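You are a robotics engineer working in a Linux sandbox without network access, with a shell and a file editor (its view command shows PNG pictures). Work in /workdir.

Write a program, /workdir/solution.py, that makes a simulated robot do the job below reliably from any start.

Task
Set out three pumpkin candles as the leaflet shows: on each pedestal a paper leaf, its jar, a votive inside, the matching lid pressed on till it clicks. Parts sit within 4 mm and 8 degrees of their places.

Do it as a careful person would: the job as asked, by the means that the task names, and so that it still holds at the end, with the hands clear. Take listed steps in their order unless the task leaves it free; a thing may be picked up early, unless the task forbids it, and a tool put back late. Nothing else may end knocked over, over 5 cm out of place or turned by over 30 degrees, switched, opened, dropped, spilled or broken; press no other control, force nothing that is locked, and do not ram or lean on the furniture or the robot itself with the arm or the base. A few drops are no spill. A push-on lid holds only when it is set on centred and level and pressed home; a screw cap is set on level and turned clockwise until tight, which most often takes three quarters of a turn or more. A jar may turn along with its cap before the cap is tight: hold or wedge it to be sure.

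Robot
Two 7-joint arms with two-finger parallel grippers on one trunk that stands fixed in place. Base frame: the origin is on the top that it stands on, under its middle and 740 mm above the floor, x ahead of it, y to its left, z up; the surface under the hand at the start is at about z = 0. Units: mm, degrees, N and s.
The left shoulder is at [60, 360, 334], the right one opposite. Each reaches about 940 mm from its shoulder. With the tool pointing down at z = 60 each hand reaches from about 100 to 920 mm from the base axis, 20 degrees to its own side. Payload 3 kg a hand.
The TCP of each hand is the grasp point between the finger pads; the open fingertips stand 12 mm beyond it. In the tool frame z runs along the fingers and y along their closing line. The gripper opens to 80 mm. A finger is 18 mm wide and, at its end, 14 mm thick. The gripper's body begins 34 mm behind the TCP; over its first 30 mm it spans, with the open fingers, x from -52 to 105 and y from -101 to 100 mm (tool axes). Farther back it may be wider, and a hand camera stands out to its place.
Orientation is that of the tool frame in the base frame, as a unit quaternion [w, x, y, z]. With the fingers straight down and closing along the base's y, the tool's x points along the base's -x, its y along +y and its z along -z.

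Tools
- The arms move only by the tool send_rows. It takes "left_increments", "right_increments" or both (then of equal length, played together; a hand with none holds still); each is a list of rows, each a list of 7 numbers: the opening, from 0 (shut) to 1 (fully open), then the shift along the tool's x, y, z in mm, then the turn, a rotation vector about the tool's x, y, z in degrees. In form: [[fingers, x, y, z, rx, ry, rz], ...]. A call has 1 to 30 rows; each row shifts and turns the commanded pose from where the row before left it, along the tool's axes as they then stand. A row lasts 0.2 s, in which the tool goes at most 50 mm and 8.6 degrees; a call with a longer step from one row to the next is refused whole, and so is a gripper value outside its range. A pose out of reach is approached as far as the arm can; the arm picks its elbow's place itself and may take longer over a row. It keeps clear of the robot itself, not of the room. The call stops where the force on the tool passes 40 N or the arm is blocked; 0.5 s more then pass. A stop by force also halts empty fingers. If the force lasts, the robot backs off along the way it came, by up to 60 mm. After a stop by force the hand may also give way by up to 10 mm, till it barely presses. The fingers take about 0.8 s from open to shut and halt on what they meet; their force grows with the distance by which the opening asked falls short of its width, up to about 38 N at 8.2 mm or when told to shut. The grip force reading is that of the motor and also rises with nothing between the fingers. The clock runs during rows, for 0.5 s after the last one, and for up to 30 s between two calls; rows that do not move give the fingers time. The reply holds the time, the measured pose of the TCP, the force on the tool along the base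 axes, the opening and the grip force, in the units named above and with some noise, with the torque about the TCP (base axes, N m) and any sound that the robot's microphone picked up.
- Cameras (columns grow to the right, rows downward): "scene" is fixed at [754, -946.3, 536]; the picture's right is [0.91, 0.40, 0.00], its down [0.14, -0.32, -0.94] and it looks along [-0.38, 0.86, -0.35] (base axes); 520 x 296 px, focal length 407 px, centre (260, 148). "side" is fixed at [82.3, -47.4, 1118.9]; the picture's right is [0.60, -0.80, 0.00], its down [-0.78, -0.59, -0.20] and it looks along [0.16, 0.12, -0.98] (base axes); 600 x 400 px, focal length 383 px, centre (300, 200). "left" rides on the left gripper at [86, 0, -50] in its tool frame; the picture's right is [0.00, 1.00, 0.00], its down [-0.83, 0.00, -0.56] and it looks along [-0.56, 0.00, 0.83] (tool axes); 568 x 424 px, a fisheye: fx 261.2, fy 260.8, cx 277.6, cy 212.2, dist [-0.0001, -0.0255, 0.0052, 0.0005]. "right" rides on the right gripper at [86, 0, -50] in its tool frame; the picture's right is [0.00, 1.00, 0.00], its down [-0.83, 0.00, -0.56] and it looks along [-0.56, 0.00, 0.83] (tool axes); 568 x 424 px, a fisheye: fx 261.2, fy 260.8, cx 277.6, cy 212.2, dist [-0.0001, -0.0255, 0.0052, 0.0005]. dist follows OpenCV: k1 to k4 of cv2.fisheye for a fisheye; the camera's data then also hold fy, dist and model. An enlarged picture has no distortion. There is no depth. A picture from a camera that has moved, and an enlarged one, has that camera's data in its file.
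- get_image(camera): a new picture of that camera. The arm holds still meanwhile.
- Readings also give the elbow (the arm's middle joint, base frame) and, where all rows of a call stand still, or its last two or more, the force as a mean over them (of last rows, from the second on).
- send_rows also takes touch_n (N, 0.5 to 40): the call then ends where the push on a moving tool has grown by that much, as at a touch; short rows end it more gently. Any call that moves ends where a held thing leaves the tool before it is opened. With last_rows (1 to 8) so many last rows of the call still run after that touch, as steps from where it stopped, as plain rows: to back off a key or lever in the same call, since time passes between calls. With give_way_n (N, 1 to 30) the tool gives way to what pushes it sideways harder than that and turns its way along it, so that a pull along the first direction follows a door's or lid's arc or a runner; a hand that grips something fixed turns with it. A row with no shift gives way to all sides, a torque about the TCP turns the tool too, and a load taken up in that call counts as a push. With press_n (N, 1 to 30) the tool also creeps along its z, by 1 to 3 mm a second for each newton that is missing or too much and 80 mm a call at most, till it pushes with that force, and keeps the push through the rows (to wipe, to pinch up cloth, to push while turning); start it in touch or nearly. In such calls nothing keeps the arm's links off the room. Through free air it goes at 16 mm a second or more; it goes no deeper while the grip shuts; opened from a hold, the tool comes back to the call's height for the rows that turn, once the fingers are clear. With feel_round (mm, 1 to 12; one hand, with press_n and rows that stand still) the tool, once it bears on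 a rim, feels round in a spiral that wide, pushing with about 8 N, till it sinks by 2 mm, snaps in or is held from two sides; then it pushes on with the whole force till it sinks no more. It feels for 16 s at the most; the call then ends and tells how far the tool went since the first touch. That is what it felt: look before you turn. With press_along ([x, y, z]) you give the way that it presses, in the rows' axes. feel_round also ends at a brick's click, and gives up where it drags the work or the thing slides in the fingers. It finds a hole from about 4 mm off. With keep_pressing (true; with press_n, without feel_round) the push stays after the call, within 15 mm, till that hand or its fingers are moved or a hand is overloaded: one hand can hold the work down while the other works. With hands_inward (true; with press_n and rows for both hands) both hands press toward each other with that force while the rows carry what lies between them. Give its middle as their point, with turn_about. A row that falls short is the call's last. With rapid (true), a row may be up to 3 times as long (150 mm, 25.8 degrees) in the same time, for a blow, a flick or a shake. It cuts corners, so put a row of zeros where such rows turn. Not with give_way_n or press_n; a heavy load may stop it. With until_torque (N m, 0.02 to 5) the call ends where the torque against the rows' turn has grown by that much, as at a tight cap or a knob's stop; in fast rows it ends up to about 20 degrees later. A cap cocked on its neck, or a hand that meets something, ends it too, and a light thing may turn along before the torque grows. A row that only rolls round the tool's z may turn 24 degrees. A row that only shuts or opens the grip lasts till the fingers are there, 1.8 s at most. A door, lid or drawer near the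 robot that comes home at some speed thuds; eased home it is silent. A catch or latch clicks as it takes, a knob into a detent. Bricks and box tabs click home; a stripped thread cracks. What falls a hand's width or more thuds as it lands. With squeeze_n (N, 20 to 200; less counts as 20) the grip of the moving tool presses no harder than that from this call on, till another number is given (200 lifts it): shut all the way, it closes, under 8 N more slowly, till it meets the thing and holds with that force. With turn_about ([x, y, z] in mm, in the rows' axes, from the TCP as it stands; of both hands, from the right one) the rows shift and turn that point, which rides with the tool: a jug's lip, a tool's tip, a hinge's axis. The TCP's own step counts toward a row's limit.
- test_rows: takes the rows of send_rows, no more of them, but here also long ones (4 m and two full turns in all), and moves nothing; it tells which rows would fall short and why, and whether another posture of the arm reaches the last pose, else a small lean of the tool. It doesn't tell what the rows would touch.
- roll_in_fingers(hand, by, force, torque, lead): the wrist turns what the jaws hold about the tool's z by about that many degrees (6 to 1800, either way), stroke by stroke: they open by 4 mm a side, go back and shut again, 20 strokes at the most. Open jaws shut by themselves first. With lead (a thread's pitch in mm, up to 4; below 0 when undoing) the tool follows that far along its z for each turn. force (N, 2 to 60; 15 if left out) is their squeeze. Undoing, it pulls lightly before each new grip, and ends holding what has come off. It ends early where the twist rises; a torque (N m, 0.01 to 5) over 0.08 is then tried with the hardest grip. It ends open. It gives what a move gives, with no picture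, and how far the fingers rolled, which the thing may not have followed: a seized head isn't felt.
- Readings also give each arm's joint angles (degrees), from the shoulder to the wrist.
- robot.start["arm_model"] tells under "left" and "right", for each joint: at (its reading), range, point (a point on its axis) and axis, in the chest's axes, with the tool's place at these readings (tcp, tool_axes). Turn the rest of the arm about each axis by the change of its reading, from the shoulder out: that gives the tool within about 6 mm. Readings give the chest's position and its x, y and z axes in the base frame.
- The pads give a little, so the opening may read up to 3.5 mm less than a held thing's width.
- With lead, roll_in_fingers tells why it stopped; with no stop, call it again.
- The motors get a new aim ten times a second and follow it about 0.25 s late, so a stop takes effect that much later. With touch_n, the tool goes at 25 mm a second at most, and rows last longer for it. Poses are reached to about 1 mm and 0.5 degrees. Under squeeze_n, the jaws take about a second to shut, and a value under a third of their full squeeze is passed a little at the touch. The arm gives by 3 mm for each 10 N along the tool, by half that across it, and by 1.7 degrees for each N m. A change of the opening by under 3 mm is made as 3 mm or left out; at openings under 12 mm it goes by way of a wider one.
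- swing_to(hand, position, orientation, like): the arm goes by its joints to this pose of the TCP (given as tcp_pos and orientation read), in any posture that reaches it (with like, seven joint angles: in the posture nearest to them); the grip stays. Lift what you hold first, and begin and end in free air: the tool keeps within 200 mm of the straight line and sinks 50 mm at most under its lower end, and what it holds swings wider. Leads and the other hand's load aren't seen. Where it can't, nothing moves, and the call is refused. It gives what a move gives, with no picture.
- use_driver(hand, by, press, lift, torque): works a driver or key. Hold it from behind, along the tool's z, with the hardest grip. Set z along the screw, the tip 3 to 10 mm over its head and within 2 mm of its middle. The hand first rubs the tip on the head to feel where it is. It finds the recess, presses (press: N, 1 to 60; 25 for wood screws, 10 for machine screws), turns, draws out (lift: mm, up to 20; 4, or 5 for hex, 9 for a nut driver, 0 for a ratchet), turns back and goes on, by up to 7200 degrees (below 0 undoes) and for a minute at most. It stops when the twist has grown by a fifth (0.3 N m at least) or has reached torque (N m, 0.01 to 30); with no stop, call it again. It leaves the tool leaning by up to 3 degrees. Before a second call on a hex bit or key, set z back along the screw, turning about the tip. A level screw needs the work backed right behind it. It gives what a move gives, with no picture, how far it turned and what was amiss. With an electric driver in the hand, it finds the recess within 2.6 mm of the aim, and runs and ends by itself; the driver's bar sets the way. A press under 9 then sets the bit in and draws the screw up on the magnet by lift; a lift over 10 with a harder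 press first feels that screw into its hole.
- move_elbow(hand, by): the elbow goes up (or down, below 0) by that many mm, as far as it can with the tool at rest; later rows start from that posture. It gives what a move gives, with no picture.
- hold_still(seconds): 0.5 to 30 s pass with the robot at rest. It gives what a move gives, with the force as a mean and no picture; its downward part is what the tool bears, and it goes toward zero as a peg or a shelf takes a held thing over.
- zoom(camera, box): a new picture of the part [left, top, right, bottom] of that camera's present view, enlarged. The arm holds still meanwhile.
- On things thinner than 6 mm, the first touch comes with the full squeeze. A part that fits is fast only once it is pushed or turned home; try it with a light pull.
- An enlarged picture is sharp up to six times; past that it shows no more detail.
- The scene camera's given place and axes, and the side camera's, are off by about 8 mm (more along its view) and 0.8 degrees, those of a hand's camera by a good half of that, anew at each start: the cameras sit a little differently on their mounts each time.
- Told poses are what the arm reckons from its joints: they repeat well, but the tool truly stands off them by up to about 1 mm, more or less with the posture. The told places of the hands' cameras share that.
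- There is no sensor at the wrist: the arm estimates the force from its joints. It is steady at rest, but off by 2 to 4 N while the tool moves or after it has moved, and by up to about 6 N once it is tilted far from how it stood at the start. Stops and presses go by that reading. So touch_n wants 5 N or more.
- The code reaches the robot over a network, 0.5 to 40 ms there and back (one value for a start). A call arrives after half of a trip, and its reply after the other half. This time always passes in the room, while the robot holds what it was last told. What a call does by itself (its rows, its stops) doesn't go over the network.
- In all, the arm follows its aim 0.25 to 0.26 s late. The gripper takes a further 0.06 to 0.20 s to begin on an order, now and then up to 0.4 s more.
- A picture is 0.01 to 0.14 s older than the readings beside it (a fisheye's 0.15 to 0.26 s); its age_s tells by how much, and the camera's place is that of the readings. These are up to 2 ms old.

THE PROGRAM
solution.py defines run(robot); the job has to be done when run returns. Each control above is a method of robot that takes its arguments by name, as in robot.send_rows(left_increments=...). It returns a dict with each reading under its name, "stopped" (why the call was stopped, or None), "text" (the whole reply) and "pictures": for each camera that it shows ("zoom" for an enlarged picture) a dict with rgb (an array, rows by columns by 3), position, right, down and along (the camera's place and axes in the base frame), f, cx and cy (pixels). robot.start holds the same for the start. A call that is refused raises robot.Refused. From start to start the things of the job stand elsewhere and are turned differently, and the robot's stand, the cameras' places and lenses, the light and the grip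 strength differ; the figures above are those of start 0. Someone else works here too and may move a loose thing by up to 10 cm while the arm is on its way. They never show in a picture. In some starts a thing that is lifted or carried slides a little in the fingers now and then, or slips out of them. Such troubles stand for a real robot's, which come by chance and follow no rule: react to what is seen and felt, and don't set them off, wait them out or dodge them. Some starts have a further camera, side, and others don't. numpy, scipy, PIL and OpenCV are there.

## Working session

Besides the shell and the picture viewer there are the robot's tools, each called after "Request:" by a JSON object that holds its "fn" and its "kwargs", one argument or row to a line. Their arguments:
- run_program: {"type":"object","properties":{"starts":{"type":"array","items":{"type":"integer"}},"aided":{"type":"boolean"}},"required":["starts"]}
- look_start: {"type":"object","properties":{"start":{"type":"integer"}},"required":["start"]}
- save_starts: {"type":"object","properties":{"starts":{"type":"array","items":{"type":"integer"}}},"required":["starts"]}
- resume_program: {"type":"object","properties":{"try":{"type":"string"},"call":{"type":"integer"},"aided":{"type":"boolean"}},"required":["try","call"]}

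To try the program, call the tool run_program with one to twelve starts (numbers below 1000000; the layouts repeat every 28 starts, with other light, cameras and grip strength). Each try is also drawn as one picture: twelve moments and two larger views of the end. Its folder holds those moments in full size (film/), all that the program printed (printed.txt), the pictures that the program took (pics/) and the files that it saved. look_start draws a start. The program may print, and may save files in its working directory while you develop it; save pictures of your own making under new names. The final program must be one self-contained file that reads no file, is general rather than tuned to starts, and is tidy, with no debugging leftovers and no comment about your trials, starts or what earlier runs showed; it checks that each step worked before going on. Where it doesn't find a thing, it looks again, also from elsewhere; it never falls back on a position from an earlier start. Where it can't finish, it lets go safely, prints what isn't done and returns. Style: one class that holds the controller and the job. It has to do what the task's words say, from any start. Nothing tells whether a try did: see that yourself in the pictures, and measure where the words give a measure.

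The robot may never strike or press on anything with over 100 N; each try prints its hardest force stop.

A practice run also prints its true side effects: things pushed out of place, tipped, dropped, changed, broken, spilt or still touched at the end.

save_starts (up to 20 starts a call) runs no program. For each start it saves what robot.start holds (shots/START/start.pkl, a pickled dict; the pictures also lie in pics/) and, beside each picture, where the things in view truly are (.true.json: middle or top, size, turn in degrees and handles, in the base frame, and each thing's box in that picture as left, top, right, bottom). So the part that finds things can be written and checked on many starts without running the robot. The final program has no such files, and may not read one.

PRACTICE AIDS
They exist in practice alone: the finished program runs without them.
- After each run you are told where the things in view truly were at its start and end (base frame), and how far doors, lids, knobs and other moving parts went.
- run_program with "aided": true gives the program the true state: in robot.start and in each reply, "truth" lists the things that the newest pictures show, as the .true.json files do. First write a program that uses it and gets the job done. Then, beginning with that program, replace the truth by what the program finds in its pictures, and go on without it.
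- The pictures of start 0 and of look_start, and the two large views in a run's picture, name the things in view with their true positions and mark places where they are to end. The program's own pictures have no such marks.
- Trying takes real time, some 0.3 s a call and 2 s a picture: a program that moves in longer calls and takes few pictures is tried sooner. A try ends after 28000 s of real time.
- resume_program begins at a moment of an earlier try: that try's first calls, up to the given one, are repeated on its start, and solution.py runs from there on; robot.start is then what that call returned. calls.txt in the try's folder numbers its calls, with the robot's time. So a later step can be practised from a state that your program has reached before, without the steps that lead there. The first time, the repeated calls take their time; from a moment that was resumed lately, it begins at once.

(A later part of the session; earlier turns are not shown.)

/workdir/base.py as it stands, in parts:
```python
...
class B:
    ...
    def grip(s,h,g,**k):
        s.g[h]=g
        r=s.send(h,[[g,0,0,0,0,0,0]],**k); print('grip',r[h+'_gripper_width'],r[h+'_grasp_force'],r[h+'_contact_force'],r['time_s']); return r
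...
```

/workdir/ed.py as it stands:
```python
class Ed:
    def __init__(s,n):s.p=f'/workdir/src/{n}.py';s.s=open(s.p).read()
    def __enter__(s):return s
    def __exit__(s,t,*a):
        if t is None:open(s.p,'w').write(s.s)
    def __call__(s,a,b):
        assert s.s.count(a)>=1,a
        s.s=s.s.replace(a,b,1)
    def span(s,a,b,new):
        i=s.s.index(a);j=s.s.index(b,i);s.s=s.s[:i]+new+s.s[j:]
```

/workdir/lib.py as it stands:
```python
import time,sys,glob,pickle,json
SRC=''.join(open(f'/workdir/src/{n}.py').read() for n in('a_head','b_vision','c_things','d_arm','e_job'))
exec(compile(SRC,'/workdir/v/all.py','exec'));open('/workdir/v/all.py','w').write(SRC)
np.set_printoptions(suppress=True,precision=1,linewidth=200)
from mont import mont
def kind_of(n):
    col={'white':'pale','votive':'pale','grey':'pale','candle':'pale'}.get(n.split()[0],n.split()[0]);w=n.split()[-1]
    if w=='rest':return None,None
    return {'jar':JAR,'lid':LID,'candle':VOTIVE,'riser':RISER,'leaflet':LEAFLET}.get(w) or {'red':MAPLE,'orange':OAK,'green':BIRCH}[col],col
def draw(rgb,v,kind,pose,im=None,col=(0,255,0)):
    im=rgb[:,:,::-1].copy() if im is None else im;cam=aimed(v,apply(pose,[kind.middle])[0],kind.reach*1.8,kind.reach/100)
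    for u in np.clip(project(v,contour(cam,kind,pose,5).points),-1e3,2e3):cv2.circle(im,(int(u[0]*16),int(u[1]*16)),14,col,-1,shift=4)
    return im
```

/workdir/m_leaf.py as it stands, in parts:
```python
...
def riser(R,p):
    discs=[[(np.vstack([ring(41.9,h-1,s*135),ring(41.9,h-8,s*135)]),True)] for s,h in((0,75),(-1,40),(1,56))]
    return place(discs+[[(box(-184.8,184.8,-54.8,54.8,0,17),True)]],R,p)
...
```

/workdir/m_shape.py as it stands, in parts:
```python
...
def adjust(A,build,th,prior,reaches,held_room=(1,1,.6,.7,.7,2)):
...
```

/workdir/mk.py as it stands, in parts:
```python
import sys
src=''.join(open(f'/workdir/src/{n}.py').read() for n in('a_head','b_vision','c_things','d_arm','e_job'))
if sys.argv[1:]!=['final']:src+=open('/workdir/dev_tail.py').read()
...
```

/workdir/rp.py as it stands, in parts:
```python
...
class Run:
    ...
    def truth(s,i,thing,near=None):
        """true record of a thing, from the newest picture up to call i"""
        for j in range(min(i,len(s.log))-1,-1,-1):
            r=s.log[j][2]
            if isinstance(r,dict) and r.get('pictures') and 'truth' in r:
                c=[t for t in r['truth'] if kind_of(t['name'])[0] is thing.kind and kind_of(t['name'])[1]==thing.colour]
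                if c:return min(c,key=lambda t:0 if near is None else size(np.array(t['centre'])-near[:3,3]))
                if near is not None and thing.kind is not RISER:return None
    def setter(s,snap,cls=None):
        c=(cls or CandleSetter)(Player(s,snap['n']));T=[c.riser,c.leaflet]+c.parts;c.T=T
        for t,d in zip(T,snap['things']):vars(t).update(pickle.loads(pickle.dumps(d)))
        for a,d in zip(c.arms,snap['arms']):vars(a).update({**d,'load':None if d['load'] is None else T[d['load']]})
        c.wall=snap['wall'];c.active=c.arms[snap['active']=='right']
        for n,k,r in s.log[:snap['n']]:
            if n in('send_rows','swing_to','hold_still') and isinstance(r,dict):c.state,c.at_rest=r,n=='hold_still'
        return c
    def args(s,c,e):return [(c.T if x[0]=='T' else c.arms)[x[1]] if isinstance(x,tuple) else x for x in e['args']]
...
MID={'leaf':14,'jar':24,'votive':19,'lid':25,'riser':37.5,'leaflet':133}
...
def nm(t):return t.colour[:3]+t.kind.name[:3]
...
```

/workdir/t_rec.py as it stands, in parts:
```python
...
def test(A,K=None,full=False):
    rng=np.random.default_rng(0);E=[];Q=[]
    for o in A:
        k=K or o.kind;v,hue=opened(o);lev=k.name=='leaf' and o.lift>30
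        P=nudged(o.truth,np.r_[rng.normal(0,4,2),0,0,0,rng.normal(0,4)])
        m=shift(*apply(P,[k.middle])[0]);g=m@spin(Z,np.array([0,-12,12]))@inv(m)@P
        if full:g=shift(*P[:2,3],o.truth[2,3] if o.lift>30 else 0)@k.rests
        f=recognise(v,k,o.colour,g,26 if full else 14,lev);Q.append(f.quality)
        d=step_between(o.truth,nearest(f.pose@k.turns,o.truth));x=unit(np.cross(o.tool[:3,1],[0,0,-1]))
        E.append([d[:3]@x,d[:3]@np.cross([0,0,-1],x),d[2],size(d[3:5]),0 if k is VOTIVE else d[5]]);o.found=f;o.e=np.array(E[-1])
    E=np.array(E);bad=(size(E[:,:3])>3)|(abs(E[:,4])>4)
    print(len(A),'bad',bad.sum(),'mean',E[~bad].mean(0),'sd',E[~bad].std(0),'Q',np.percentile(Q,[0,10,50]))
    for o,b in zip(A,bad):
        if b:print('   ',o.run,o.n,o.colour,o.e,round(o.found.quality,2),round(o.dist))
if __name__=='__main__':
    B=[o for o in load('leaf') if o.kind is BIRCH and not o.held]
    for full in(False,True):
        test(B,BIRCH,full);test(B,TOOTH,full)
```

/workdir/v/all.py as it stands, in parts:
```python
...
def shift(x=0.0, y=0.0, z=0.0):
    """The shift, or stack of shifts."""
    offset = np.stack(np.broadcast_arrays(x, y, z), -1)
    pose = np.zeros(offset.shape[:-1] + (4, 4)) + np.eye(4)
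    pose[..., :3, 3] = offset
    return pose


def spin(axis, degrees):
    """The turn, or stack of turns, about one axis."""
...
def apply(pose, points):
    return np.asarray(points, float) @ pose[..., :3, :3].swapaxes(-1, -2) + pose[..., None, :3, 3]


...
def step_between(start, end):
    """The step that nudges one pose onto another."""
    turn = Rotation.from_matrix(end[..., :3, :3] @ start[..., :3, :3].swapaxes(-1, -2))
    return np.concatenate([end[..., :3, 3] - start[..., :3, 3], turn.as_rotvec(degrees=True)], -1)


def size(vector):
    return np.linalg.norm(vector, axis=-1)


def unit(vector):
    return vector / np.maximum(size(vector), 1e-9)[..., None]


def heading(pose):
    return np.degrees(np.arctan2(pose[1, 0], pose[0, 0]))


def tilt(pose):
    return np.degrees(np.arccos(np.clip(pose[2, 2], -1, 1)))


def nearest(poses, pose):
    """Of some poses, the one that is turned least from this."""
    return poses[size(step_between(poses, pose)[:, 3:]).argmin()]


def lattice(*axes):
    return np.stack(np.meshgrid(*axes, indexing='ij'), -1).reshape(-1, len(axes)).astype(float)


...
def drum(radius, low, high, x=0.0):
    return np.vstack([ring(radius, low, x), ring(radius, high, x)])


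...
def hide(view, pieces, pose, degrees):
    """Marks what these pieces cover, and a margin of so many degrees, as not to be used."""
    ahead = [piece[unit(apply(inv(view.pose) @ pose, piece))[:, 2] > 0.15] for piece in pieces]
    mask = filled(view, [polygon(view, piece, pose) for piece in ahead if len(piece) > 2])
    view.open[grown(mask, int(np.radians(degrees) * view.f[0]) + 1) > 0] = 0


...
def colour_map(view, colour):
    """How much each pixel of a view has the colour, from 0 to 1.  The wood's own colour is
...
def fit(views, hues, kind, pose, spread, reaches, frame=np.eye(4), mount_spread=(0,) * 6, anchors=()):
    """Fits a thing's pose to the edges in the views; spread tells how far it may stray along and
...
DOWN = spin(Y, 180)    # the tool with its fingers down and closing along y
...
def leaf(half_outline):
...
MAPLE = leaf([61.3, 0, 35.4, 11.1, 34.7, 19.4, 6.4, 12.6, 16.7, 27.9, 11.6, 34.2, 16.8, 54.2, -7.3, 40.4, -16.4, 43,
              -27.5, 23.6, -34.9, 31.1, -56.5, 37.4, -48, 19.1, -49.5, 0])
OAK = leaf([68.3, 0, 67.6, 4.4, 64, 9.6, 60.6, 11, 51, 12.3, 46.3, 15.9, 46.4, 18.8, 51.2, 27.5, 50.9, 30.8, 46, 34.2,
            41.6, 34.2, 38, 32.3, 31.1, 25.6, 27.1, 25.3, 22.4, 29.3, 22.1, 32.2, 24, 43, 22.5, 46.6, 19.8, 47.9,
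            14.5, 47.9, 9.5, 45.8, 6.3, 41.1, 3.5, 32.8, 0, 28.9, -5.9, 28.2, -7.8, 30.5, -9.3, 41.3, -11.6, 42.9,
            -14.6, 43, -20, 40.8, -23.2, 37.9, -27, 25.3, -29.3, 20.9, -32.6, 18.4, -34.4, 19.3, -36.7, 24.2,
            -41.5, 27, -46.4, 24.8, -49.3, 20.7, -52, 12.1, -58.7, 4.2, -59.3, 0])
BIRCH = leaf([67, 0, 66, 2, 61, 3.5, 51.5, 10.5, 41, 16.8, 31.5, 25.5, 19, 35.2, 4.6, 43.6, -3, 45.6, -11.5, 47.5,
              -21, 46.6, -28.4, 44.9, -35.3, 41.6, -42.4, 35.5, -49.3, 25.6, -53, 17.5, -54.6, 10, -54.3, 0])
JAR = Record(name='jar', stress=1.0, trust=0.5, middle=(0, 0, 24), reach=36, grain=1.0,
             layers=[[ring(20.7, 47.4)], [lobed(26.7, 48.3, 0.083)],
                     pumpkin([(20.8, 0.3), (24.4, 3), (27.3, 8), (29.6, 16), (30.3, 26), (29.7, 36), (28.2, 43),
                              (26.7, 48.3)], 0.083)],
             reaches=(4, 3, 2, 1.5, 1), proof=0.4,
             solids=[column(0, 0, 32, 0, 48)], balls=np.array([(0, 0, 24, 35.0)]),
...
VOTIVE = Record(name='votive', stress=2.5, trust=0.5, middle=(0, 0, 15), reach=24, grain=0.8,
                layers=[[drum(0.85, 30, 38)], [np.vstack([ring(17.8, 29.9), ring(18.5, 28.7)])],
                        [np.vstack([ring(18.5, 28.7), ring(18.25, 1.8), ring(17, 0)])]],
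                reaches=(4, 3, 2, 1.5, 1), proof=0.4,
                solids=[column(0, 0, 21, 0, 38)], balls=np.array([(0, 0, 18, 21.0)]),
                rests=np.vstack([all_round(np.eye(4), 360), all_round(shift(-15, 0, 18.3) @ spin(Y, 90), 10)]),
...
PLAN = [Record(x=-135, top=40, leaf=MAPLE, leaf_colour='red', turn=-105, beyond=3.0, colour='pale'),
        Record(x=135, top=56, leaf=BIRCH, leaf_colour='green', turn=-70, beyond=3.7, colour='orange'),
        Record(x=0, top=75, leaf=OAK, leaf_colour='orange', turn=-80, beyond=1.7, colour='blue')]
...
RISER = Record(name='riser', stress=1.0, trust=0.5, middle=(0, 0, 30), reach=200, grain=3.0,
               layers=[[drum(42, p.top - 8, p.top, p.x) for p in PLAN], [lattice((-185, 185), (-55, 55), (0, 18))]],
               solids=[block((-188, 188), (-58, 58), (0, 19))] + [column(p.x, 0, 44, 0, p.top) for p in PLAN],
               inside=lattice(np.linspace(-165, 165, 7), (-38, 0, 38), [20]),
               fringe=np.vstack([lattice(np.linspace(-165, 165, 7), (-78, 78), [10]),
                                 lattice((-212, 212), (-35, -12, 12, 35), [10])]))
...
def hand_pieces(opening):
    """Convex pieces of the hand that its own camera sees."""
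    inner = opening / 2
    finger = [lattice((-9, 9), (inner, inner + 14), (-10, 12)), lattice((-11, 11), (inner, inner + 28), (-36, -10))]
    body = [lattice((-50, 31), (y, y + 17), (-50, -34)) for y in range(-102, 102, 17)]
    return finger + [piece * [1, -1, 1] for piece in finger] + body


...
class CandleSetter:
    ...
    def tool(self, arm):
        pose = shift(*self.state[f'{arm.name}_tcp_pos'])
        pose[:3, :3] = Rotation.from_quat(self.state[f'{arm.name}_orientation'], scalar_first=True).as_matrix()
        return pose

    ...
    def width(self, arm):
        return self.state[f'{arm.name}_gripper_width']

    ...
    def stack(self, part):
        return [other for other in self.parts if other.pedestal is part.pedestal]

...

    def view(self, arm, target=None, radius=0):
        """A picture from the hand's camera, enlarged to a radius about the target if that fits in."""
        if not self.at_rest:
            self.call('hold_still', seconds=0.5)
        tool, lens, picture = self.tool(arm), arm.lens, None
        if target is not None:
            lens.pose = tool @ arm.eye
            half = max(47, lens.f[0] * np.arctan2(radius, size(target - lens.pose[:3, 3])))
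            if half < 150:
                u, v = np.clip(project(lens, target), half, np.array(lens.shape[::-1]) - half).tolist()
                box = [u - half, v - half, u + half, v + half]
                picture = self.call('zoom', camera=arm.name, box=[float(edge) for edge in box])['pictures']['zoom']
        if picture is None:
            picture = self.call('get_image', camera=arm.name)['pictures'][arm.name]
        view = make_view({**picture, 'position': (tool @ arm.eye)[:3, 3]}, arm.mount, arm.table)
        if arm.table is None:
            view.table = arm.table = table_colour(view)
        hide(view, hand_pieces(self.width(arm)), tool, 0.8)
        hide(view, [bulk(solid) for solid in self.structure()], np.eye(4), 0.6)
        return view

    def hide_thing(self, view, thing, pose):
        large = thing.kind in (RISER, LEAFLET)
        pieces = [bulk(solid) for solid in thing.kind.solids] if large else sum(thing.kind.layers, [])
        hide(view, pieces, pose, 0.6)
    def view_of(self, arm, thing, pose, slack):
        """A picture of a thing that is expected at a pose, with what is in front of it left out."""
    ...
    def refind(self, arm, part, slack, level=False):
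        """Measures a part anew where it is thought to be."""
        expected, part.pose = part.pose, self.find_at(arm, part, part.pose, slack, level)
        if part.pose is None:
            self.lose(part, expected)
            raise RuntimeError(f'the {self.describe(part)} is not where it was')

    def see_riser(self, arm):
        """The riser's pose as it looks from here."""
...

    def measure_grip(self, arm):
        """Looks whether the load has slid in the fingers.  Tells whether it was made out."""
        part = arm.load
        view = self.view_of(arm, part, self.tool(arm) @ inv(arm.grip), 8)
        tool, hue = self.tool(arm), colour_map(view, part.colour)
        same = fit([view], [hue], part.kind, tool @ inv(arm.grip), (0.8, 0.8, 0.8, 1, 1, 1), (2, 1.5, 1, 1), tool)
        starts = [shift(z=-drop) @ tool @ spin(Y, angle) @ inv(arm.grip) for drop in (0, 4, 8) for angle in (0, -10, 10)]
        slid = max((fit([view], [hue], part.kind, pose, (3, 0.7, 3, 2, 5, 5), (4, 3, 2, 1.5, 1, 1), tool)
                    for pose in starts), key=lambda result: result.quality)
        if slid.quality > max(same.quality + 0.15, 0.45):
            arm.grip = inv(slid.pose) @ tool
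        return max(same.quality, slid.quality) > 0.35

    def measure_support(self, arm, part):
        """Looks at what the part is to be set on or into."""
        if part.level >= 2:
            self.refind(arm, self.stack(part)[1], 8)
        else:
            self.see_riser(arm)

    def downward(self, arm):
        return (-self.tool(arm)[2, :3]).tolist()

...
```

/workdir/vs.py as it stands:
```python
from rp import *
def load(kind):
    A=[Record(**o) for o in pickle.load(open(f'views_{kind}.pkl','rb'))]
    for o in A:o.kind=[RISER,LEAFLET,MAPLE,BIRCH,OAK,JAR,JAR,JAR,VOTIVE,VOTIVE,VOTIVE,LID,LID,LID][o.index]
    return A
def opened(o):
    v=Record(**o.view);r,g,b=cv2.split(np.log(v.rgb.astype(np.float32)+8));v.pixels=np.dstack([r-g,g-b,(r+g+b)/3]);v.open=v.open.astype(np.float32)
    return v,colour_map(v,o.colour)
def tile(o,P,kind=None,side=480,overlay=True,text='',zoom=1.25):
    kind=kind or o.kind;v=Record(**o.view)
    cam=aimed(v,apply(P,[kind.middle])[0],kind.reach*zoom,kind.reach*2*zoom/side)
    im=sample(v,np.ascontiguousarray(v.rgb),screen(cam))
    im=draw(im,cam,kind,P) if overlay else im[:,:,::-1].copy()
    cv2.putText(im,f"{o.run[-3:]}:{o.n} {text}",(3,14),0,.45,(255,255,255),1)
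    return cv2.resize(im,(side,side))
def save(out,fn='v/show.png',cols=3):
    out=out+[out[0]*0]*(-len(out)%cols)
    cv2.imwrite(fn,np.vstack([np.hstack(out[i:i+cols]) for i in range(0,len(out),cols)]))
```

```bash
cd /workdir; python - <<'EOF'
import re,numpy as np,textwrap
from ed import Ed
s=open('t_rec.py').read();a=np.array(eval(re.search(r'TOOTH=leaf\((\[.*?\])\)',s).group(1))).reshape(-1,2)
a=np.round(a*0.985+[0.1,0],1);a[-1]=[-54.3,0];a[-2]=[-54.4,9]
txt=', '.join(f'{v:g}' for v in a.ravel())
lines=textwrap.wrap(txt,103)
with Ed('c_things') as r:r.span('BIRCH = leaf([','JAR = Record(','BIRCH = leaf(['+('\n'+' '*14).join(lines)+'])\n')
s=s.replace("o.truth[2,3] if o.lift>30 else 0)@k.rests","o.truth[2,3]-8*(k.name=='leaf') if o.lift>30 else 0)@k.rests")
s=s[:s.index("if __name__")]+'''if __name__=='__main__':
    for n in sys.argv[1:]:
        B=[o for o in load(n) if not o.held]
        for K in {id(o.kind):o.kind for o in B}.values():
            print(n);test([o for o in B if o.kind is K and o.lift<30],full=True);test([o for o in B if o.kind is K and o.lift>30])
'''
open('t_rec.py','w').write(s)
EOF
python t_rec.py leaf jar > v/o1.txt & python t_rec.py lid votive > v/o2.txt; wait; cat v/o1.txt v/o2.txt
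```

```text
leaf
24 bad 0 mean [ 0.13  0.42  0.94  0.24 -0.16] sd [0.49 0.67 0.61 0.18 0.24] Q [0.85 0.91 0.95]
39 bad 0 mean [ 0.18 -0.03  0.03  0.02  0.04] sd [0.63 0.62 0.04 0.02 0.31] Q [0.81 0.88 0.92]
leaf
9 bad 1 mean [-0.81  0.13 -0.67  1.52  0.02] sd [0.69 0.62 0.79 0.76 0.42] Q [0.78 0.79 0.81]
    014_start99 86 green [-0.41 -0.73 -3.16  1.44  0.4 ] 0.83 188
25 bad 0 mean [ 0.11 -0.19  0.    0.02  0.35] sd [0.64 0.9  0.03 0.01 0.25] Q [0.7  0.73 0.76]
leaf
21 bad 1 mean [ 0.36 -0.01  0.97  0.55 -0.07] sd [1.11 0.75 0.9  0.56 0.41] Q [0.83 0.87 0.91]
    013_start79 216 orange [-0.56  0.36  3.04  0.15 -0.61] 0.87 205
30 bad 0 mean [0.5  0.09 0.01 0.02 0.07] sd [0.83 0.61 0.05 0.01 0.31] Q [0.81 0.84 0.89]
jar
37 bad 0 mean [ 0.24  0.21 -0.02  0.04 -0.76] sd [0.72 0.71 0.07 0.02 0.83] Q [0.61 0.67 0.76]
132 bad 0 mean [ 0.34  0.12 -0.01  0.03 -0.78] sd [0.75 0.61 0.05 0.02 0.73] Q [0.57 0.64 0.7 ]
lid
53 bad 0 mean [ 0.4   0.13 -0.04  0.14 -0.47] sd [0.64 0.6  0.1  0.05 0.66] Q [0.61 0.65 0.71]
33 bad 0 mean [-0.02 -0.07  0.03  0.17 -0.57] sd [0.79 0.63 0.06 0.08 0.93] Q [0.53 0.59 0.65]
votive
35 bad 0 mean [ 0.33  0.19 -0.03  0.07  0.  ] sd [0.74 0.46 0.06 0.04 0.  ] Q [0.83 0.87 0.91]
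32 bad 2 mean [-0.32  0.1   0.01  0.04  0.  ] sd [0.87 0.7  0.03 0.03 0.  ] Q [0.44 0.51 0.83]
    014_start106 456 pale [-4.78  1.24  0.04  0.07  0.  ] 0.44 248
    014_start99 391 pale [-2.89  0.9   0.02  0.04  0.  ] 0.53 258
```

```bash
cd /workdir; cat > /tmp/a.py <<'EOF'
import sys;sys.path.insert(0,'/workdir')
from rp import *
for d in sorted(glob.glob('runs/0*')):
    if not os.path.exists(d+'/log.pkl'):continue
    try:R=Run(d)
    except Exception as x:continue
    n=0
    for e in R.events:
        if e['name']!='measure_grip':continue
        try:
            c=R.setter(e['before']);arm=R.args(c,e)[0];p=arm.load;T=c.tool(arm);P=T@inv(arm.grip);t=R.truth(e['after']['n'],p,P)
        except Exception as x:continue
        if t is None:continue
        n+=1;k=p.kind;x={id(MAPLE):.6,id(OAK):-.8,id(BIRCH):1}.get(id(k),0)
        dd=(t['centre']-apply(P,[(x,0,MID[k.name])])[0]);per=360/len(k.turns);y=0 if k is VOTIVE else (heading(P)-t['yaw']+per/2)%per-per/2
        if (size(dd)>2.6 or abs(y)>4 or t['tilt']>1.5) and tilt(P)<10:print(d[5:],e['after']['n'],nm(p),'tool',dd@T[:3,:3],'yaw',round(y,1),'tilt',t['tilt'],round(tilt(P)),'gripyaw',round(heading(arm.grip@DOWN)),'lean',round(tilt(arm.grip@DOWN)))
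    print(d[5:],n,end=' | ') if 0 else 0
EOF
python /tmp/a.py
```

```text
011_start0 99 grelea tool [0.4 0.7 0.3] yaw -0.0 tilt 4 0 gripyaw 144 lean 30
011_start0 160 oralea tool [-1.2 -1.   2.8] yaw 0.1 tilt 3 0 gripyaw -36 lean 30
011_start0 554 blulid tool [-0.6  0.2 -1.5] yaw -5.6 tilt 4 0 gripyaw -162 lean 15
013_start60 65 redlea tool [-1.9  0.1  4.9] yaw -0.6 tilt 3 0 gripyaw -180 lean 15
013_start60 90 grelea tool [ 0.4  0.  -1.1] yaw 0.4 tilt 2 0 gripyaw -180 lean 15
013_start60 146 oralea tool [-2.   0.   1.7] yaw 0.5 tilt 0 0 gripyaw -180 lean 15
013_start66 146 oralea tool [1.4 0.6 2.5] yaw -0.2 tilt 3 0 gripyaw 18 lean 45
013_start66 225 orajar tool [ 1.3  0.1 -0.1] yaw -4.1 tilt 0 0 gripyaw 162 lean 24
013_start66 346 pallid tool [ 4.  -0.2  0.9] yaw 18.9 tilt 6 0 gripyaw 144 lean 58
013_start66 424 blulid tool [-2.6 -0.6 -0.3] yaw -2.1 tilt 1 0 gripyaw 180 lean 0
013_start75 136 redlea tool [-2.5  0.1 -0.9] yaw 0.1 tilt 0 0 gripyaw -180 lean 15
013_start75 231 oralea tool [-0.2  0.4 -1. ] yaw -0.8 tilt 9 0 gripyaw 126 lean 45
013_start75 303 redlea tool [-2.7 -1.3 -1.8] yaw -1.0 tilt 0 0 gripyaw 180 lean 15
013_start75 355 redlea tool [ 2.2  0.1 -0.7] yaw 0.1 tilt 2 0 gripyaw -18 lean 15
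013_start75 445 redlea tool [ 1.3 -0.7 -0.5] yaw 0.1 tilt 2 0 gripyaw -18 lean 15
013_start75 615 blulid tool [ 0.5  0.3 -2.2] yaw -16.0 tilt 7 0 gripyaw -144 lean 30
013_start79 78 redlea tool [ 0.2 -1.2  1.7] yaw -0.8 tilt 3 0 gripyaw -180 lean 0
013_start79 142 grelea tool [ 0.8  0.8 -1.8] yaw 0.0 tilt 2 0 gripyaw 18 lean 1
013_start79 200 oralea tool [-0.4  0.3  0.4] yaw -0.8 tilt 2 0 gripyaw 0 lean 45
013_start79 203 oralea tool [-0.3  0.7  0.3] yaw -0.8 tilt 2 0 gripyaw 0 lean 45
013_start79 435 pallid tool [ 1.1  0.7 -0.7] yaw -5.9 tilt 4 0 gripyaw -162 lean 30
014_start103 103 redlea tool [-2.6  0.3 -0.6] yaw 0.0 tilt 0 0 gripyaw -180 lean 0
014_start103 164 oralea tool [-1.3  0.3 -0.7] yaw -0.2 tilt 7 0 gripyaw 126 lean 45
014_start103 222 redlea tool [0.7 2.4 3.2] yaw 2.4 tilt 2 0 gripyaw 162 lean 15
014_start103 386 redlea tool [-1.3 -0.8  0.3] yaw -0.0 tilt 2 0 gripyaw 162 lean 15
014_start103 707 oralid tool [-2.9  0.2 -0.5] yaw -0.7 tilt 0 0 gripyaw 0 lean 15
014_start103 736 blulid tool [-1.1  0.3 -3.2] yaw -20.2 tilt 7 0 gripyaw -144 lean 30
014_start106 140 oralea tool [-0.6  1.1  3.3] yaw -0.9 tilt 1 0 gripyaw -18 lean 58
014_start106 499 pallid tool [-3.   0.2  0.4] yaw -1.5 tilt 0 0 gripyaw -180 lean 0
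014_start108 374 blulid tool [-0.8  0.9 -2.1] yaw 3.1 tilt 5 0 gripyaw -18 lean 15
014_start85 92 grelea tool [1.4 0.3 0. ] yaw -0.3 tilt 4 0 gripyaw 180 lean 15
014_start85 139 oralea tool [-0.6 -0.3  2.5] yaw -0.1 tilt 1 0 gripyaw 0 lean 45
014_start85 148 oralea tool [-3.  -2.2  5.5] yaw 1.8 tilt 4 0 gripyaw 0 lean 45
014_start88 65 redlea tool [-0.3 -0.5  3. ] yaw -0.4 tilt 0 0 gripyaw -180 lean 15
014_start89 349 pallid tool [-2.8  0.1 -0.1] yaw -0.2 tilt 0 0 gripyaw 0 lean 0
014_start93 67 redlea tool [ 1.4 -0.7 -0.3] yaw -2.0 tilt 2 0 gripyaw -162 lean 15
014_start93 93 grelea tool [0.9 0.4 0.1] yaw -0.1 tilt 2 0 gripyaw -180 lean 0
014_start99 70 redlea tool [ 2.7  0.5 -0.9] yaw 1.4 tilt 0 0 gripyaw -180 lean 15
014_start99 97 grelea tool [ 2.   1.9 -1.1] yaw -0.6 tilt 1 0 gripyaw 0 lean 45
014_start99 100 grelea tool [ 2.3  1.8 -1.1] yaw -0.6 tilt 1 0 gripyaw 0 lean 45
014_start99 106 grelea tool [ 2.6 -0.1 -0.9] yaw -1.2 tilt 2 0 gripyaw 0 lean 45
014_start99 167 oralea tool [ 0.3 -0.2  3.5] yaw 0.3 tilt 4 0 gripyaw -53 lean 58
014_start99 486 oralid tool [-2.8  0.1 -0.3] yaw -10.6 tilt 3 0 gripyaw 18 lean 15
```

```bash
cd /workdir; cat > t_grip.py <<'EOF'
from vs import *
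np.set_printoptions(precision=2)
rng=np.random.default_rng(1)
def measure(v,hue,kind,tool,grip):
    def refine(pose,spread):return fit([v],[hue],kind,pose,spread,(3,2,1.5,1,1),tool)
    same=refine(tool@inv(grip),(1.5,0.5,1.5,1.5,2,2))
    starts=[shift(z=-drop)@tool@spin(Y,a)@inv(grip) for drop in(0,3,6) for a in(0,-8,8)]
    slid=max((refine(p,(3,0.7,3,2,5,5)) for p in starts),key=lambda f:f.quality)
    return same,slid
for n in sys.argv[1:]:
    A=[o for o in load(n) if o.held];E=[]
    for o in A:
        v,hue=opened(o);k=o.kind;T=o.tool
        row=[]
        for mode in(0,1):
            P=o.expected if mode==0 else shift(z=3)@T@spin(Y,rng.choice([-7,7]))@inv(T)@o.truth
            same,slid=measure(v,hue,k,T,inv(P)@T);f=slid if slid.quality>same.quality+.08 else same
            G=nearest(o.truth@k.turns,f.pose);d=step_between(G,f.pose);x=unit(np.cross(T[:3,1],[0,0,-1]))
            e=[d[:3]@x,d[:3]@np.cross([0,0,-1],x),d[2],size(d[3:5]),0 if k is VOTIVE else d[5],f.quality,f.shown];row.append(e)
            if size(d[:3])>2.2 or e[3]>3 or abs(e[4])>3 or f.quality<.5:print('  ',mode,o.run,o.n,o.colour,np.array(e),round(same.quality,2),round(slid.quality,2),'gy',round(heading(inv(o.truth)@T@DOWN)),'lean',round(np.degrees(np.arcsin(T[2,0]))))
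        E.append(row)
    E=np.array(E)
    for m in(0,1):print(n,m,len(A),np.median(E[:,m],0),1.48*np.median(abs(E[:,m]-np.median(E[:,m],0)),0))
EOF
python t_grip.py leaf votive > v/o1.txt & python t_grip.py lid jar > v/o2.txt; wait; cat v/o1.txt v/o2.txt
```

```text
   0 013_start75 303 red [ 1.16  1.24 -1.38  3.22 -0.91  0.55  0.74] 0.42 0.55 gy 179 lean 15
   0 013_start75 415 red [-4.63  0.03  2.27  5.84  0.19  0.84  0.18] 0.74 0.84 gy -18 lean -15
   0 013_start79 208 orange [-0.48 -1.12  0.37  0.07 -1.14  0.    0.  ] 0.0 0.0 gy -1 lean 45
   1 013_start79 208 orange [-2.51  0.02 11.33  7.    0.02  0.    0.  ] 0.0 0.0 gy -1 lean 45
   0 013_start79 231 orange [-1.27 -0.94  7.04  8.28 -1.44  0.78  0.01] 0.42 0.78 gy 0 lean 15
   1 013_start79 231 orange [ 0.05  0.    4.1   1.12 -0.04  0.85  0.01] 0.08 0.85 gy 0 lean 15
   0 014_start103 103 red [ 2.51  0.1  -1.29  0.13 -0.56  0.88  0.74] 0.88 0.89 gy -180 lean 0
   1 014_start103 103 red [ 2.48  0.18 -1.35  0.25 -0.58  0.89  0.74] 0.2 0.89 gy -180 lean 0
   0 014_start103 190 orange [  4.02  -0.29 -11.78   6.79   0.91   0.48   0.09] 0.0 0.48 gy 0 lean 0
   1 014_start103 190 orange [ 0.18  0.01 -4.51  0.66  0.29  0.56  0.02] 0.0 0.56 gy 0 lean 0
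   0 014_start106 140 orange [-2.52 -1.09  2.25  0.16 -0.89  0.    0.  ] 0.0 0.0 gy -19 lean 58
   1 014_start106 140 orange [-2.73  0.   10.71  7.    0.    0.    0.  ] 0.0 0.0 gy -19 lean 58
   1 014_start108 121 orange [ 0.03  0.   -4.2   0.99 -0.02  0.1   0.01] 0.0 0.1 gy 0 lean 15
   0 014_start85 139 orange [-1.32  0.25  2.26  0.1  -0.06  0.    0.  ] 0.0 0.0 gy 0 lean 45
   1 014_start85 139 orange [-2.8  -0.   11.23  7.   -0.    0.    0.  ] 0.0 0.0 gy 0 lean 45
   0 014_start85 142 orange [-1.39  0.33  1.83  0.2  -0.07  0.    0.  ] 0.0 0.0 gy 0 lean 45
   1 014_start85 142 orange [ 3.78  0.   -4.83  7.    0.    0.    0.  ] 0.0 0.0 gy 0 lean 45
   0 014_start88 65 red [ 0.78 -0.29  2.72  0.64  0.16  0.93  0.79] 0.93 0.94 gy 179 lean 15
   1 014_start88 65 red [ 0.81 -0.4   2.79  0.65  0.18  0.94  0.78] 0.36 0.94 gy 179 lean 15
   0 014_start88 91 green [ 0.18 -0.09  2.61  0.96 -0.12  0.77  0.61] 0.37 0.77 gy 180 lean 15
   1 014_start88 91 green [ 0.15 -0.16  2.71  0.83 -0.15  0.77  0.61] 0.37 0.77 gy 180 lean 15
   0 014_start99 70 red [-2.03 -0.67  0.79  0.41  0.69  0.86  0.55] 0.86 0.89 gy -178 lean -15
   0 014_start99 97 green [-0.67 -1.86 -2.19  0.09 -0.58  0.    0.  ] 0.0 0.07 gy -1 lean 45
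   1 014_start99 97 green [ 3.35 -0.02 -7.34  6.93 -0.07  0.32  0.01] 0.0 0.32 gy -1 lean 45
   0 014_start99 100 green [-0.8  -1.79 -2.39  0.09 -0.58  0.    0.  ] 0.0 0.07 gy -1 lean 45
   1 014_start99 100 green [ 3.5  -0.01 -7.36  6.83 -0.14  0.39  0.01] 0.0 0.39 gy -1 lean 45
leaf 0 52 [ 0.29  0.14  0.61  0.54 -0.06  0.87  0.62] [0.67 0.54 0.55 0.55 0.41 0.08 0.21]
leaf 1 52 [ 0.35  0.05  0.71  0.65 -0.    0.89  0.62] [0.57 0.38 0.63 0.53 0.32 0.06 0.21]
   1 014_start103 654 pale [-0.11  0.11  0.34  4.37  0.    0.82  0.63] 0.44 0.82 gy 180 lean 15
   1 014_start88 198 pale [ 2.57 -0.09  1.78  4.37  0.    0.74  0.76] 0.74 0.81 gy 131 lean 0
   1 014_start99 407 pale [3.73 0.12 1.9  5.31 0.   0.91 0.1 ] 0.76 0.91 gy 27 lean -15
votive 0 33 [0.   0.3  0.23 0.47 0.   0.84 0.77] [0.91 0.66 0.5  0.41 0.   0.04 0.02]
votive 1 33 [-0.02  0.33  0.28  0.79  0.    0.85  0.78] [0.78 0.59 0.63 0.84 0.   0.05 0.02]
   1 013_start75 640 blue [0.3  0.07 2.89 1.92 0.5  0.65 0.31] 0.44 0.65 gy -1 lean 30
   1 013_start79 487 blue [-0.89  0.41  1.85  4.62 -1.63  0.68  0.33] 0.39 0.68 gy -2 lean 30
   0 014_start103 707 orange [ 2.36 -0.16  0.19  0.38 -0.8   0.76  0.34] 0.76 0.78 gy -1 lean 15
   1 014_start103 707 orange [ 2.38 -0.08 -1.01  2.19 -0.74  0.77  0.36] 0.32 0.77 gy -1 lean 15
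   0 014_start103 762 blue [-1.03 -0.03 -4.71  2.   -1.75  0.71  0.31] 0.59 0.71 gy -1 lean 30
   0 014_start106 499 pale [ 1.73  0.04  1.5   0.53 -1.21  0.78  0.37] 0.78 0.79 gy 179 lean 0
   1 014_start106 499 pale [ 1.51  0.07  1.64  0.31 -0.53  0.81  0.36] 0.27 0.81 gy 179 lean 0
   1 014_start88 277 blue [ 2.18  0.05 -0.61  5.86 -1.11  0.71  0.33] 0.45 0.71 gy -2 lean 15
lid 0 29 [ 0.6   0.11  0.41  0.96 -1.05  0.75  0.37] [0.78 0.41 0.32 0.44 0.6  0.03 0.02]
lid 1 29 [ 0.57  0.19  0.67  1.15 -0.92  0.78  0.37] [0.66 0.33 0.66 0.66 0.58 0.04 0.01]
   0 013_start66 173 pale [ 1.77 -0.39  1.7   2.12 -0.35  0.66  0.64] 0.5 0.66 gy -72 lean -24
   1 013_start66 173 pale [ 1.86 -0.28  1.72  2.08 -0.54  0.65  0.64] 0.2 0.65 gy -72 lean -24
   0 013_start66 225 orange [-1.73 -0.33  0.24  0.53 -3.89  0.6   0.37] 0.6 0.61 gy -22 lean -24
   0 013_start79 282 orange [ 0.2   0.67  1.48  0.91 -3.63  0.7   0.6 ] 0.7 0.77 gy 50 lean -15
   1 014_start103 481 orange [-3.81  0.04  3.08  7.38 -0.15  0.56  0.6 ] 0.56 0.63 gy 90 lean 45
   1 014_start103 596 blue [ 4.14  0.    3.26  7.06 -0.01  0.68  0.09] 0.68 0.75 gy -55 lean -15
   0 014_start103 625 blue [0.62 0.09 0.09 0.33 3.03 0.74 0.1 ] 0.74 0.75 gy -51 lean -15
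   0 014_start106 224 orange [ 1.58  0.56  0.27  0.46 -3.06  0.64  0.56] 0.64 0.68 gy -93 lean -33
   0 014_start106 344 blue [ 3.82  0.28  1.79  7.23 -3.69  0.7   0.33] 0.59 0.7 gy 88 lean 0
   0 014_start106 394 blue [ 4.66  0.52  1.03  6.63 -3.85  0.71  0.32] 0.58 0.71 gy 88 lean 0
   1 014_start108 149 pale [ 0.97  0.1   2.39  5.27 -1.12  0.59  0.29] 0.45 0.59 gy -177 lean -24
jar 0 50 [ 0.13  0.1   0.25  0.66 -1.06  0.71  0.49] [0.8  0.38 0.48 0.36 1.17 0.06 0.2 ]
jar 1 50 [ 0.    0.1   0.34  0.66 -0.63  0.72  0.49] [0.78 0.21 0.48 0.48 0.73 0.09 0.2 ]
```

```bash
cd /workdir; python - <<'EOF'
from ed import Ed
with Ed('e_job') as r:
    r('''    def view(self, arm, target=None, radius=0):
        """A picture from the hand's camera, enlarged to a radius about the target if that fits in."""''','''    def snapshot(self, arm, target=None, radius=0):
        """A picture from the hand's camera, enlarged to a radius about the target if that fits in."""''')
    r('''        hide(view, hand_pieces(self.width(arm)), tool, 0.8)
        hide(view, [bulk''','''        hide(view, hand_pieces(self.width(arm)), tool, 0.8)
        return view

    def view(self, arm, target=None, radius=0):
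        """A picture of the table, with the robot left out."""
        view = self.snapshot(arm, target, radius)
        hide(view, [bulk''')
    r.span('    def measure_grip(self, arm):','    def measure_support','''    def measure_grip(self, arm):
        """Measures how the load sits in the fingers, in which it may have slid.  Tells whether
        nothing is amiss with it, as far as the hand does not hide it."""
        kind, grip = arm.load.kind, arm.grip
        view = self.snapshot(arm, apply(self.tool(arm) @ inv(grip), [kind.middle])[0], kind.reach * 1.15 + 8)
        tool, hue = self.tool(arm), colour_map(view, arm.load.colour)

        def refine(pose, spread):
            return fit([view], [hue], kind, pose, spread, (3, 2, 1.5, 1, 1), tool)

        found = refine(tool @ inv(grip), (1.5, 0.5, 1.5, 1.5, 2, 2))
        if found.shown < 0.25:
            return True
        starts = [shift(z=-drop) @ tool @ spin(Y, angle) @ inv(grip) for drop in (0, 3, 6) for angle in (0, -8, 8)]
        slid = max((refine(pose, (3, 0.7, 3, 2, 5, 5)) for pose in starts), key=lambda result: result.evidence)
        if slid.quality > found.quality + 0.08:
            found = slid
        if found.quality > 0.5:
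            arm.grip = inv(found.pose) @ tool
        return found.quality > 0.35

''')
EOF
cat > t_rel.py <<'EOF'
"""part-in-hand error against support error, with the new calibration"""
from rp import *
np.set_printoptions(precision=1)
D=pickle.load(open('mounts.pkl','rb'));rows=[]
def true_pose(kind,t):
    x={id(MAPLE):.6,id(OAK):-.8,id(BIRCH):1}.get(id(kind),0)
    return shift(*t['centre'])@spin(Z,t['yaw'])@shift(-x,0,-MID[kind.name])
for d,(M,ri) in list(D.items())[int(sys.argv[1])::2]:
    R=Run(d)
    for e in R.events:
        if e['name']!='measure_support':continue
        g=[o for o in R.events if o['name']=='measure_grip' and o['after']['n']==e['before']['n']][0]
        c=R.setter(g['before']);arm=R.args(c,g)[0];p=arm.load;arm.mount=M[arm.name];c.riser.pose=ri
        ok=c.measure_grip(arm);T=c.tool(arm);P=T@inv(arm.grip);t=R.truth(c.robot.n,p,P)
        if t is None:continue
        G=true_pose(p.kind,t);ep=step_between(nearest(G@p.kind.turns,P),P)
        try:
            if p.level<2:
                L=c.see_riser(arm);tr=true_pose(RISER,R.truth(c.robot.n,c.riser));k=shift(p.pedestal.x)
                el=step_between(tr@k,L@k);eg=step_between(tr@k,ri@k)
            else:
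                j=c.stack(p)[1];c.refind(arm,j,8);tr=true_pose(JAR,R.truth(c.robot.n,j,j.pose));el=step_between(nearest(tr@JAR.turns,j.pose),j.pose);eg=el*0
        except RuntimeError as x:print(d,x);continue
        x=unit(np.cross(T[:3,1],[0,0,-1]));B=np.array([x,np.cross([0,0,-1],x)])
        rows.append((d,c.robot.n,p.level,ok,B@ep[:3],B@el[:3],B@eg[:3],ep[2],tilt(P),t['tilt'],ep[5]))
pickle.dump(rows,open(f'v/rel{sys.argv[1]}.pkl','wb'))
EOF
python t_rel.py 0 & python t_rel.py 1; wait; cat > t_rel2.py <<'EOF'
import pickle,numpy as np
np.set_printoptions(precision=2,suppress=True)
rows=sum((pickle.load(open(f'v/rel{i}.pkl','rb')) for i in(0,1)),[])
for lv in range(4):
    S=[r for r in rows if r[2]==lv];p,l,g=(np.array([r[k] for r in S]) for k in(4,5,6))
    print(lv,len(S),'ok',sum(r[3] for r in S))
    for n,v in(('part',p),('local',l),('p-l',p-l),('p-g',p-g),('p-half',p-(g+l)/2)):print('  ',n,v.mean(0),v.std(0),'max',np.sort(np.hypot(*v.T))[-3:])
    print('   z',np.mean([r[7] for r in S]).round(2),np.std([r[7] for r in S]).round(2))
    for r in S:
        if np.hypot(*(r[4]-r[5]))>2 or abs(r[8]-r[9])>2.5 or not r[3] or (lv!=2 and abs(r[10])>3):print('     ',r[0][5:],r[1],r[3],r[4],r[5],round(r[7],1),round(r[8],1),r[9],round(r[10],1))
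EOF
python t_rel2.py
```

```text
0 47 ok 47
   part [0.05 0.12] [0.91 0.53] max [2.06 2.15 2.96]
   local [0.22 0.09] [0.99 0.99] max [2.1  2.29 2.51]
   p-l [-0.16  0.03] [0.96 1.01] max [2.37 2.53 2.56]
   p-g [-0.07  0.01] [1.2  0.83] max [2.21 2.24 2.31]
   p-half [-0.12  0.02] [0.96 0.82] max [2.07 2.28 2.28]
   z 0.52 0.83
      013_start60 66 True [-0.37 -0.76] [ 1.7  -0.84] 1.5 2.1 3 -0.2
      014_start103 191 True [ 0.44 -0.23] [-1.76 -0.83] 0.8 0.2 0 0.3
      014_start88 119 True [ 0.82 -0.57] [0.53 1.95] 1.6 0.5 0 0.3
      013_start66 147 True [-2.87 -0.72] [-0.97  0.7 ] 0.8 0.4 3 -0.0
      013_start79 143 True [-0.83 -0.49] [ 1.73 -0.34] -2.1 0.3 2 0.0
      014_start85 93 True [-0.86  0.21] [0.3  1.04] -0.8 0.5 4 -0.2
      014_start89 67 True [0.54 0.66] [ 2.5  -0.23] 0.3 0.6 0 -0.5
      014_start99 71 True [-2.02 -0.71] [-0.48 -2.05] 0.8 0.4 0 0.7
1 50 ok 50
   part [0.21 0.05] [0.79 0.43] max [1.68 1.76 1.99]
   local [-0.1  0.1] [0.94 0.74] max [2.23 2.39 2.44]
   p-l [ 0.31 -0.05] [0.92 0.7 ] max [2.43 2.49 2.64]
   p-g [0.65 0.04] [1.25 0.78] max [2.76 2.86 3.54]
   p-half [ 0.48 -0.01] [1.   0.67] max [2.12 2.41 3.01]
   z 0.32 0.5
      014_start108 150 True [ 0.16 -0.07] [-1.94  0.9 ] -0.2 0.5 0 3.1
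      013_start66 174 True [ 1.58 -0.4 ] [-0.64  0.18] 1.7 2.1 0 -1.3
      013_start66 226 True [-1.2  -0.69] [-0.59 -1.35] 0.4 0.7 0 -3.7
      013_start79 310 True [0.98 0.19] [-0.97 -1.6 ] 0.3 0.6 0 -0.6
      014_start85 255 True [-0.61 -0.01] [-0.41  2.41] -0.4 0.9 0 -0.4
      014_start99 354 True [-1.75 -0.93] [ 0.73 -0.79] -0.3 0.9 0 -0.2
2 32 ok 32
   part [-0.08  0.23] [0.61 0.68] max [1.54 1.64 1.71]
   local [0.31 0.1 ] [0.54 0.56] max [1.39 1.51 1.69]
   p-l [-0.39  0.13] [0.4  0.52] max [1.21 1.41 1.43]
   p-g [-0.08  0.23] [0.61 0.68] max [1.54 1.64 1.71]
   p-half [-0.23  0.18] [0.44 0.54] max [1.33 1.45 1.45]
   z 0.27 0.42
3 32 ok 32
   part [0.53 0.09] [1.36 0.43] max [2.39 2.92 5.27]
   local [0.44 0.07] [0.7  0.58] max [1.56 1.64 1.93]
   p-l [0.09 0.02] [1.26 0.41] max [1.28 3.42 5.55]
   p-g [0.53 0.09] [1.36 0.43] max [2.39 2.92 5.27]
   p-half [0.31 0.06] [1.26 0.3 ] max [1.44 3.15 5.41]
   z 0.21 1.2
      014_start108 375 True [-5.25 -0.44] [ 0.28 -0.09] -5.7 8.9 5 0.4
      013_start79 436 True [-0.77 -0.51] [ 0.51 -0.57] -1.0 0.1 4 -6.0
      014_start99 487 True [ 2.9  -0.28] [-0.49 -0.67] -1.0 0.3 3 -10.6
```

```bash
cd /workdir; cat > m_ris.py <<'EOF'
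from m_shape import *
D=pickle.load(open('mounts.pkl','rb'));A=[]
for d,(M,ri) in D.items():
    R=Run(d)
    for e in [e for e in R.events if e['name']=='see_riser'][:14:2]:
        c=R.setter(e['before']);arm=R.args(c,e)[0];arm.mount=M[arm.name]
        v=c.view_of(arm,c.riser,ri,100);t=R.truth(c.robot.n,c.riser);v.rgb=c.robot.last['rgb'];v.pixels=None;v.open=v.open.astype(np.uint8)
        A.append(Record(run=d,n=c.robot.n,held=arm.load is not None,kind=RISER,colour='pale',view=vars(v),truth=ri.copy(),tool=c.tool(arm),dist=100))
def build(t):
    return Record(**{**vars(RISER),'layers':[[drum(t[3+k],p.top+t[6+k]-t[9],p.top+t[6+k],p.x+t[10]*p.x/135) for k,p in enumerate(PLAN)],[lattice((-t[0],t[0]),(-t[1],t[1]),(t[11],t[2]))]]})
th=adjust(A,build,[185,55,18,42,42,42,0,0,0,8,0,0],[1.5]*12,(3,2,2,1.5,1.5),(1,1,.5,.1,.1,1))
save([tile(o,o.P,build(th),side=640,zoom=1.1) for o in A[::14][:6]])
EOF
python m_ris.py
```

```text
0 Q 0.761 0.886 held [ 0.1  -0.03 -0.01  0.01] [0.53 0.46 0.1  0.19] hover [ 0.17  0.01 -0.03  0.  ] [0.15 0.36 0.02 0.13]
1 Q 0.794 0.923 held [ 0.16 -0.04  0.01  0.03] [0.58 0.47 0.12 0.21] hover [ 0.2  -0.02 -0.    0.01] [0.14 0.26 0.01 0.16]
2 Q 0.798 0.913 held [ 0.16 -0.04  0.02  0.02] [0.58 0.48 0.12 0.21] hover [ 0.2  -0.04 -0.    0.01] [0.13 0.23 0.02 0.17]
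3 Q 0.802 0.917 held [ 0.17 -0.05  0.02  0.02] [0.59 0.49 0.12 0.21] hover [ 0.2  -0.04 -0.    0.01] [0.13 0.22 0.01 0.17]
4 Q 0.804 0.918 held [ 0.17 -0.05  0.02  0.02] [0.59 0.49 0.12 0.21] hover [ 0.19 -0.04 -0.    0.01] [0.13 0.22 0.01 0.17]
[185.464, 54.898, 17.346, 41.97, 41.792, 42.053, -0.66, -0.487, -0.052, 8.033, 0.576, 1.519]
```

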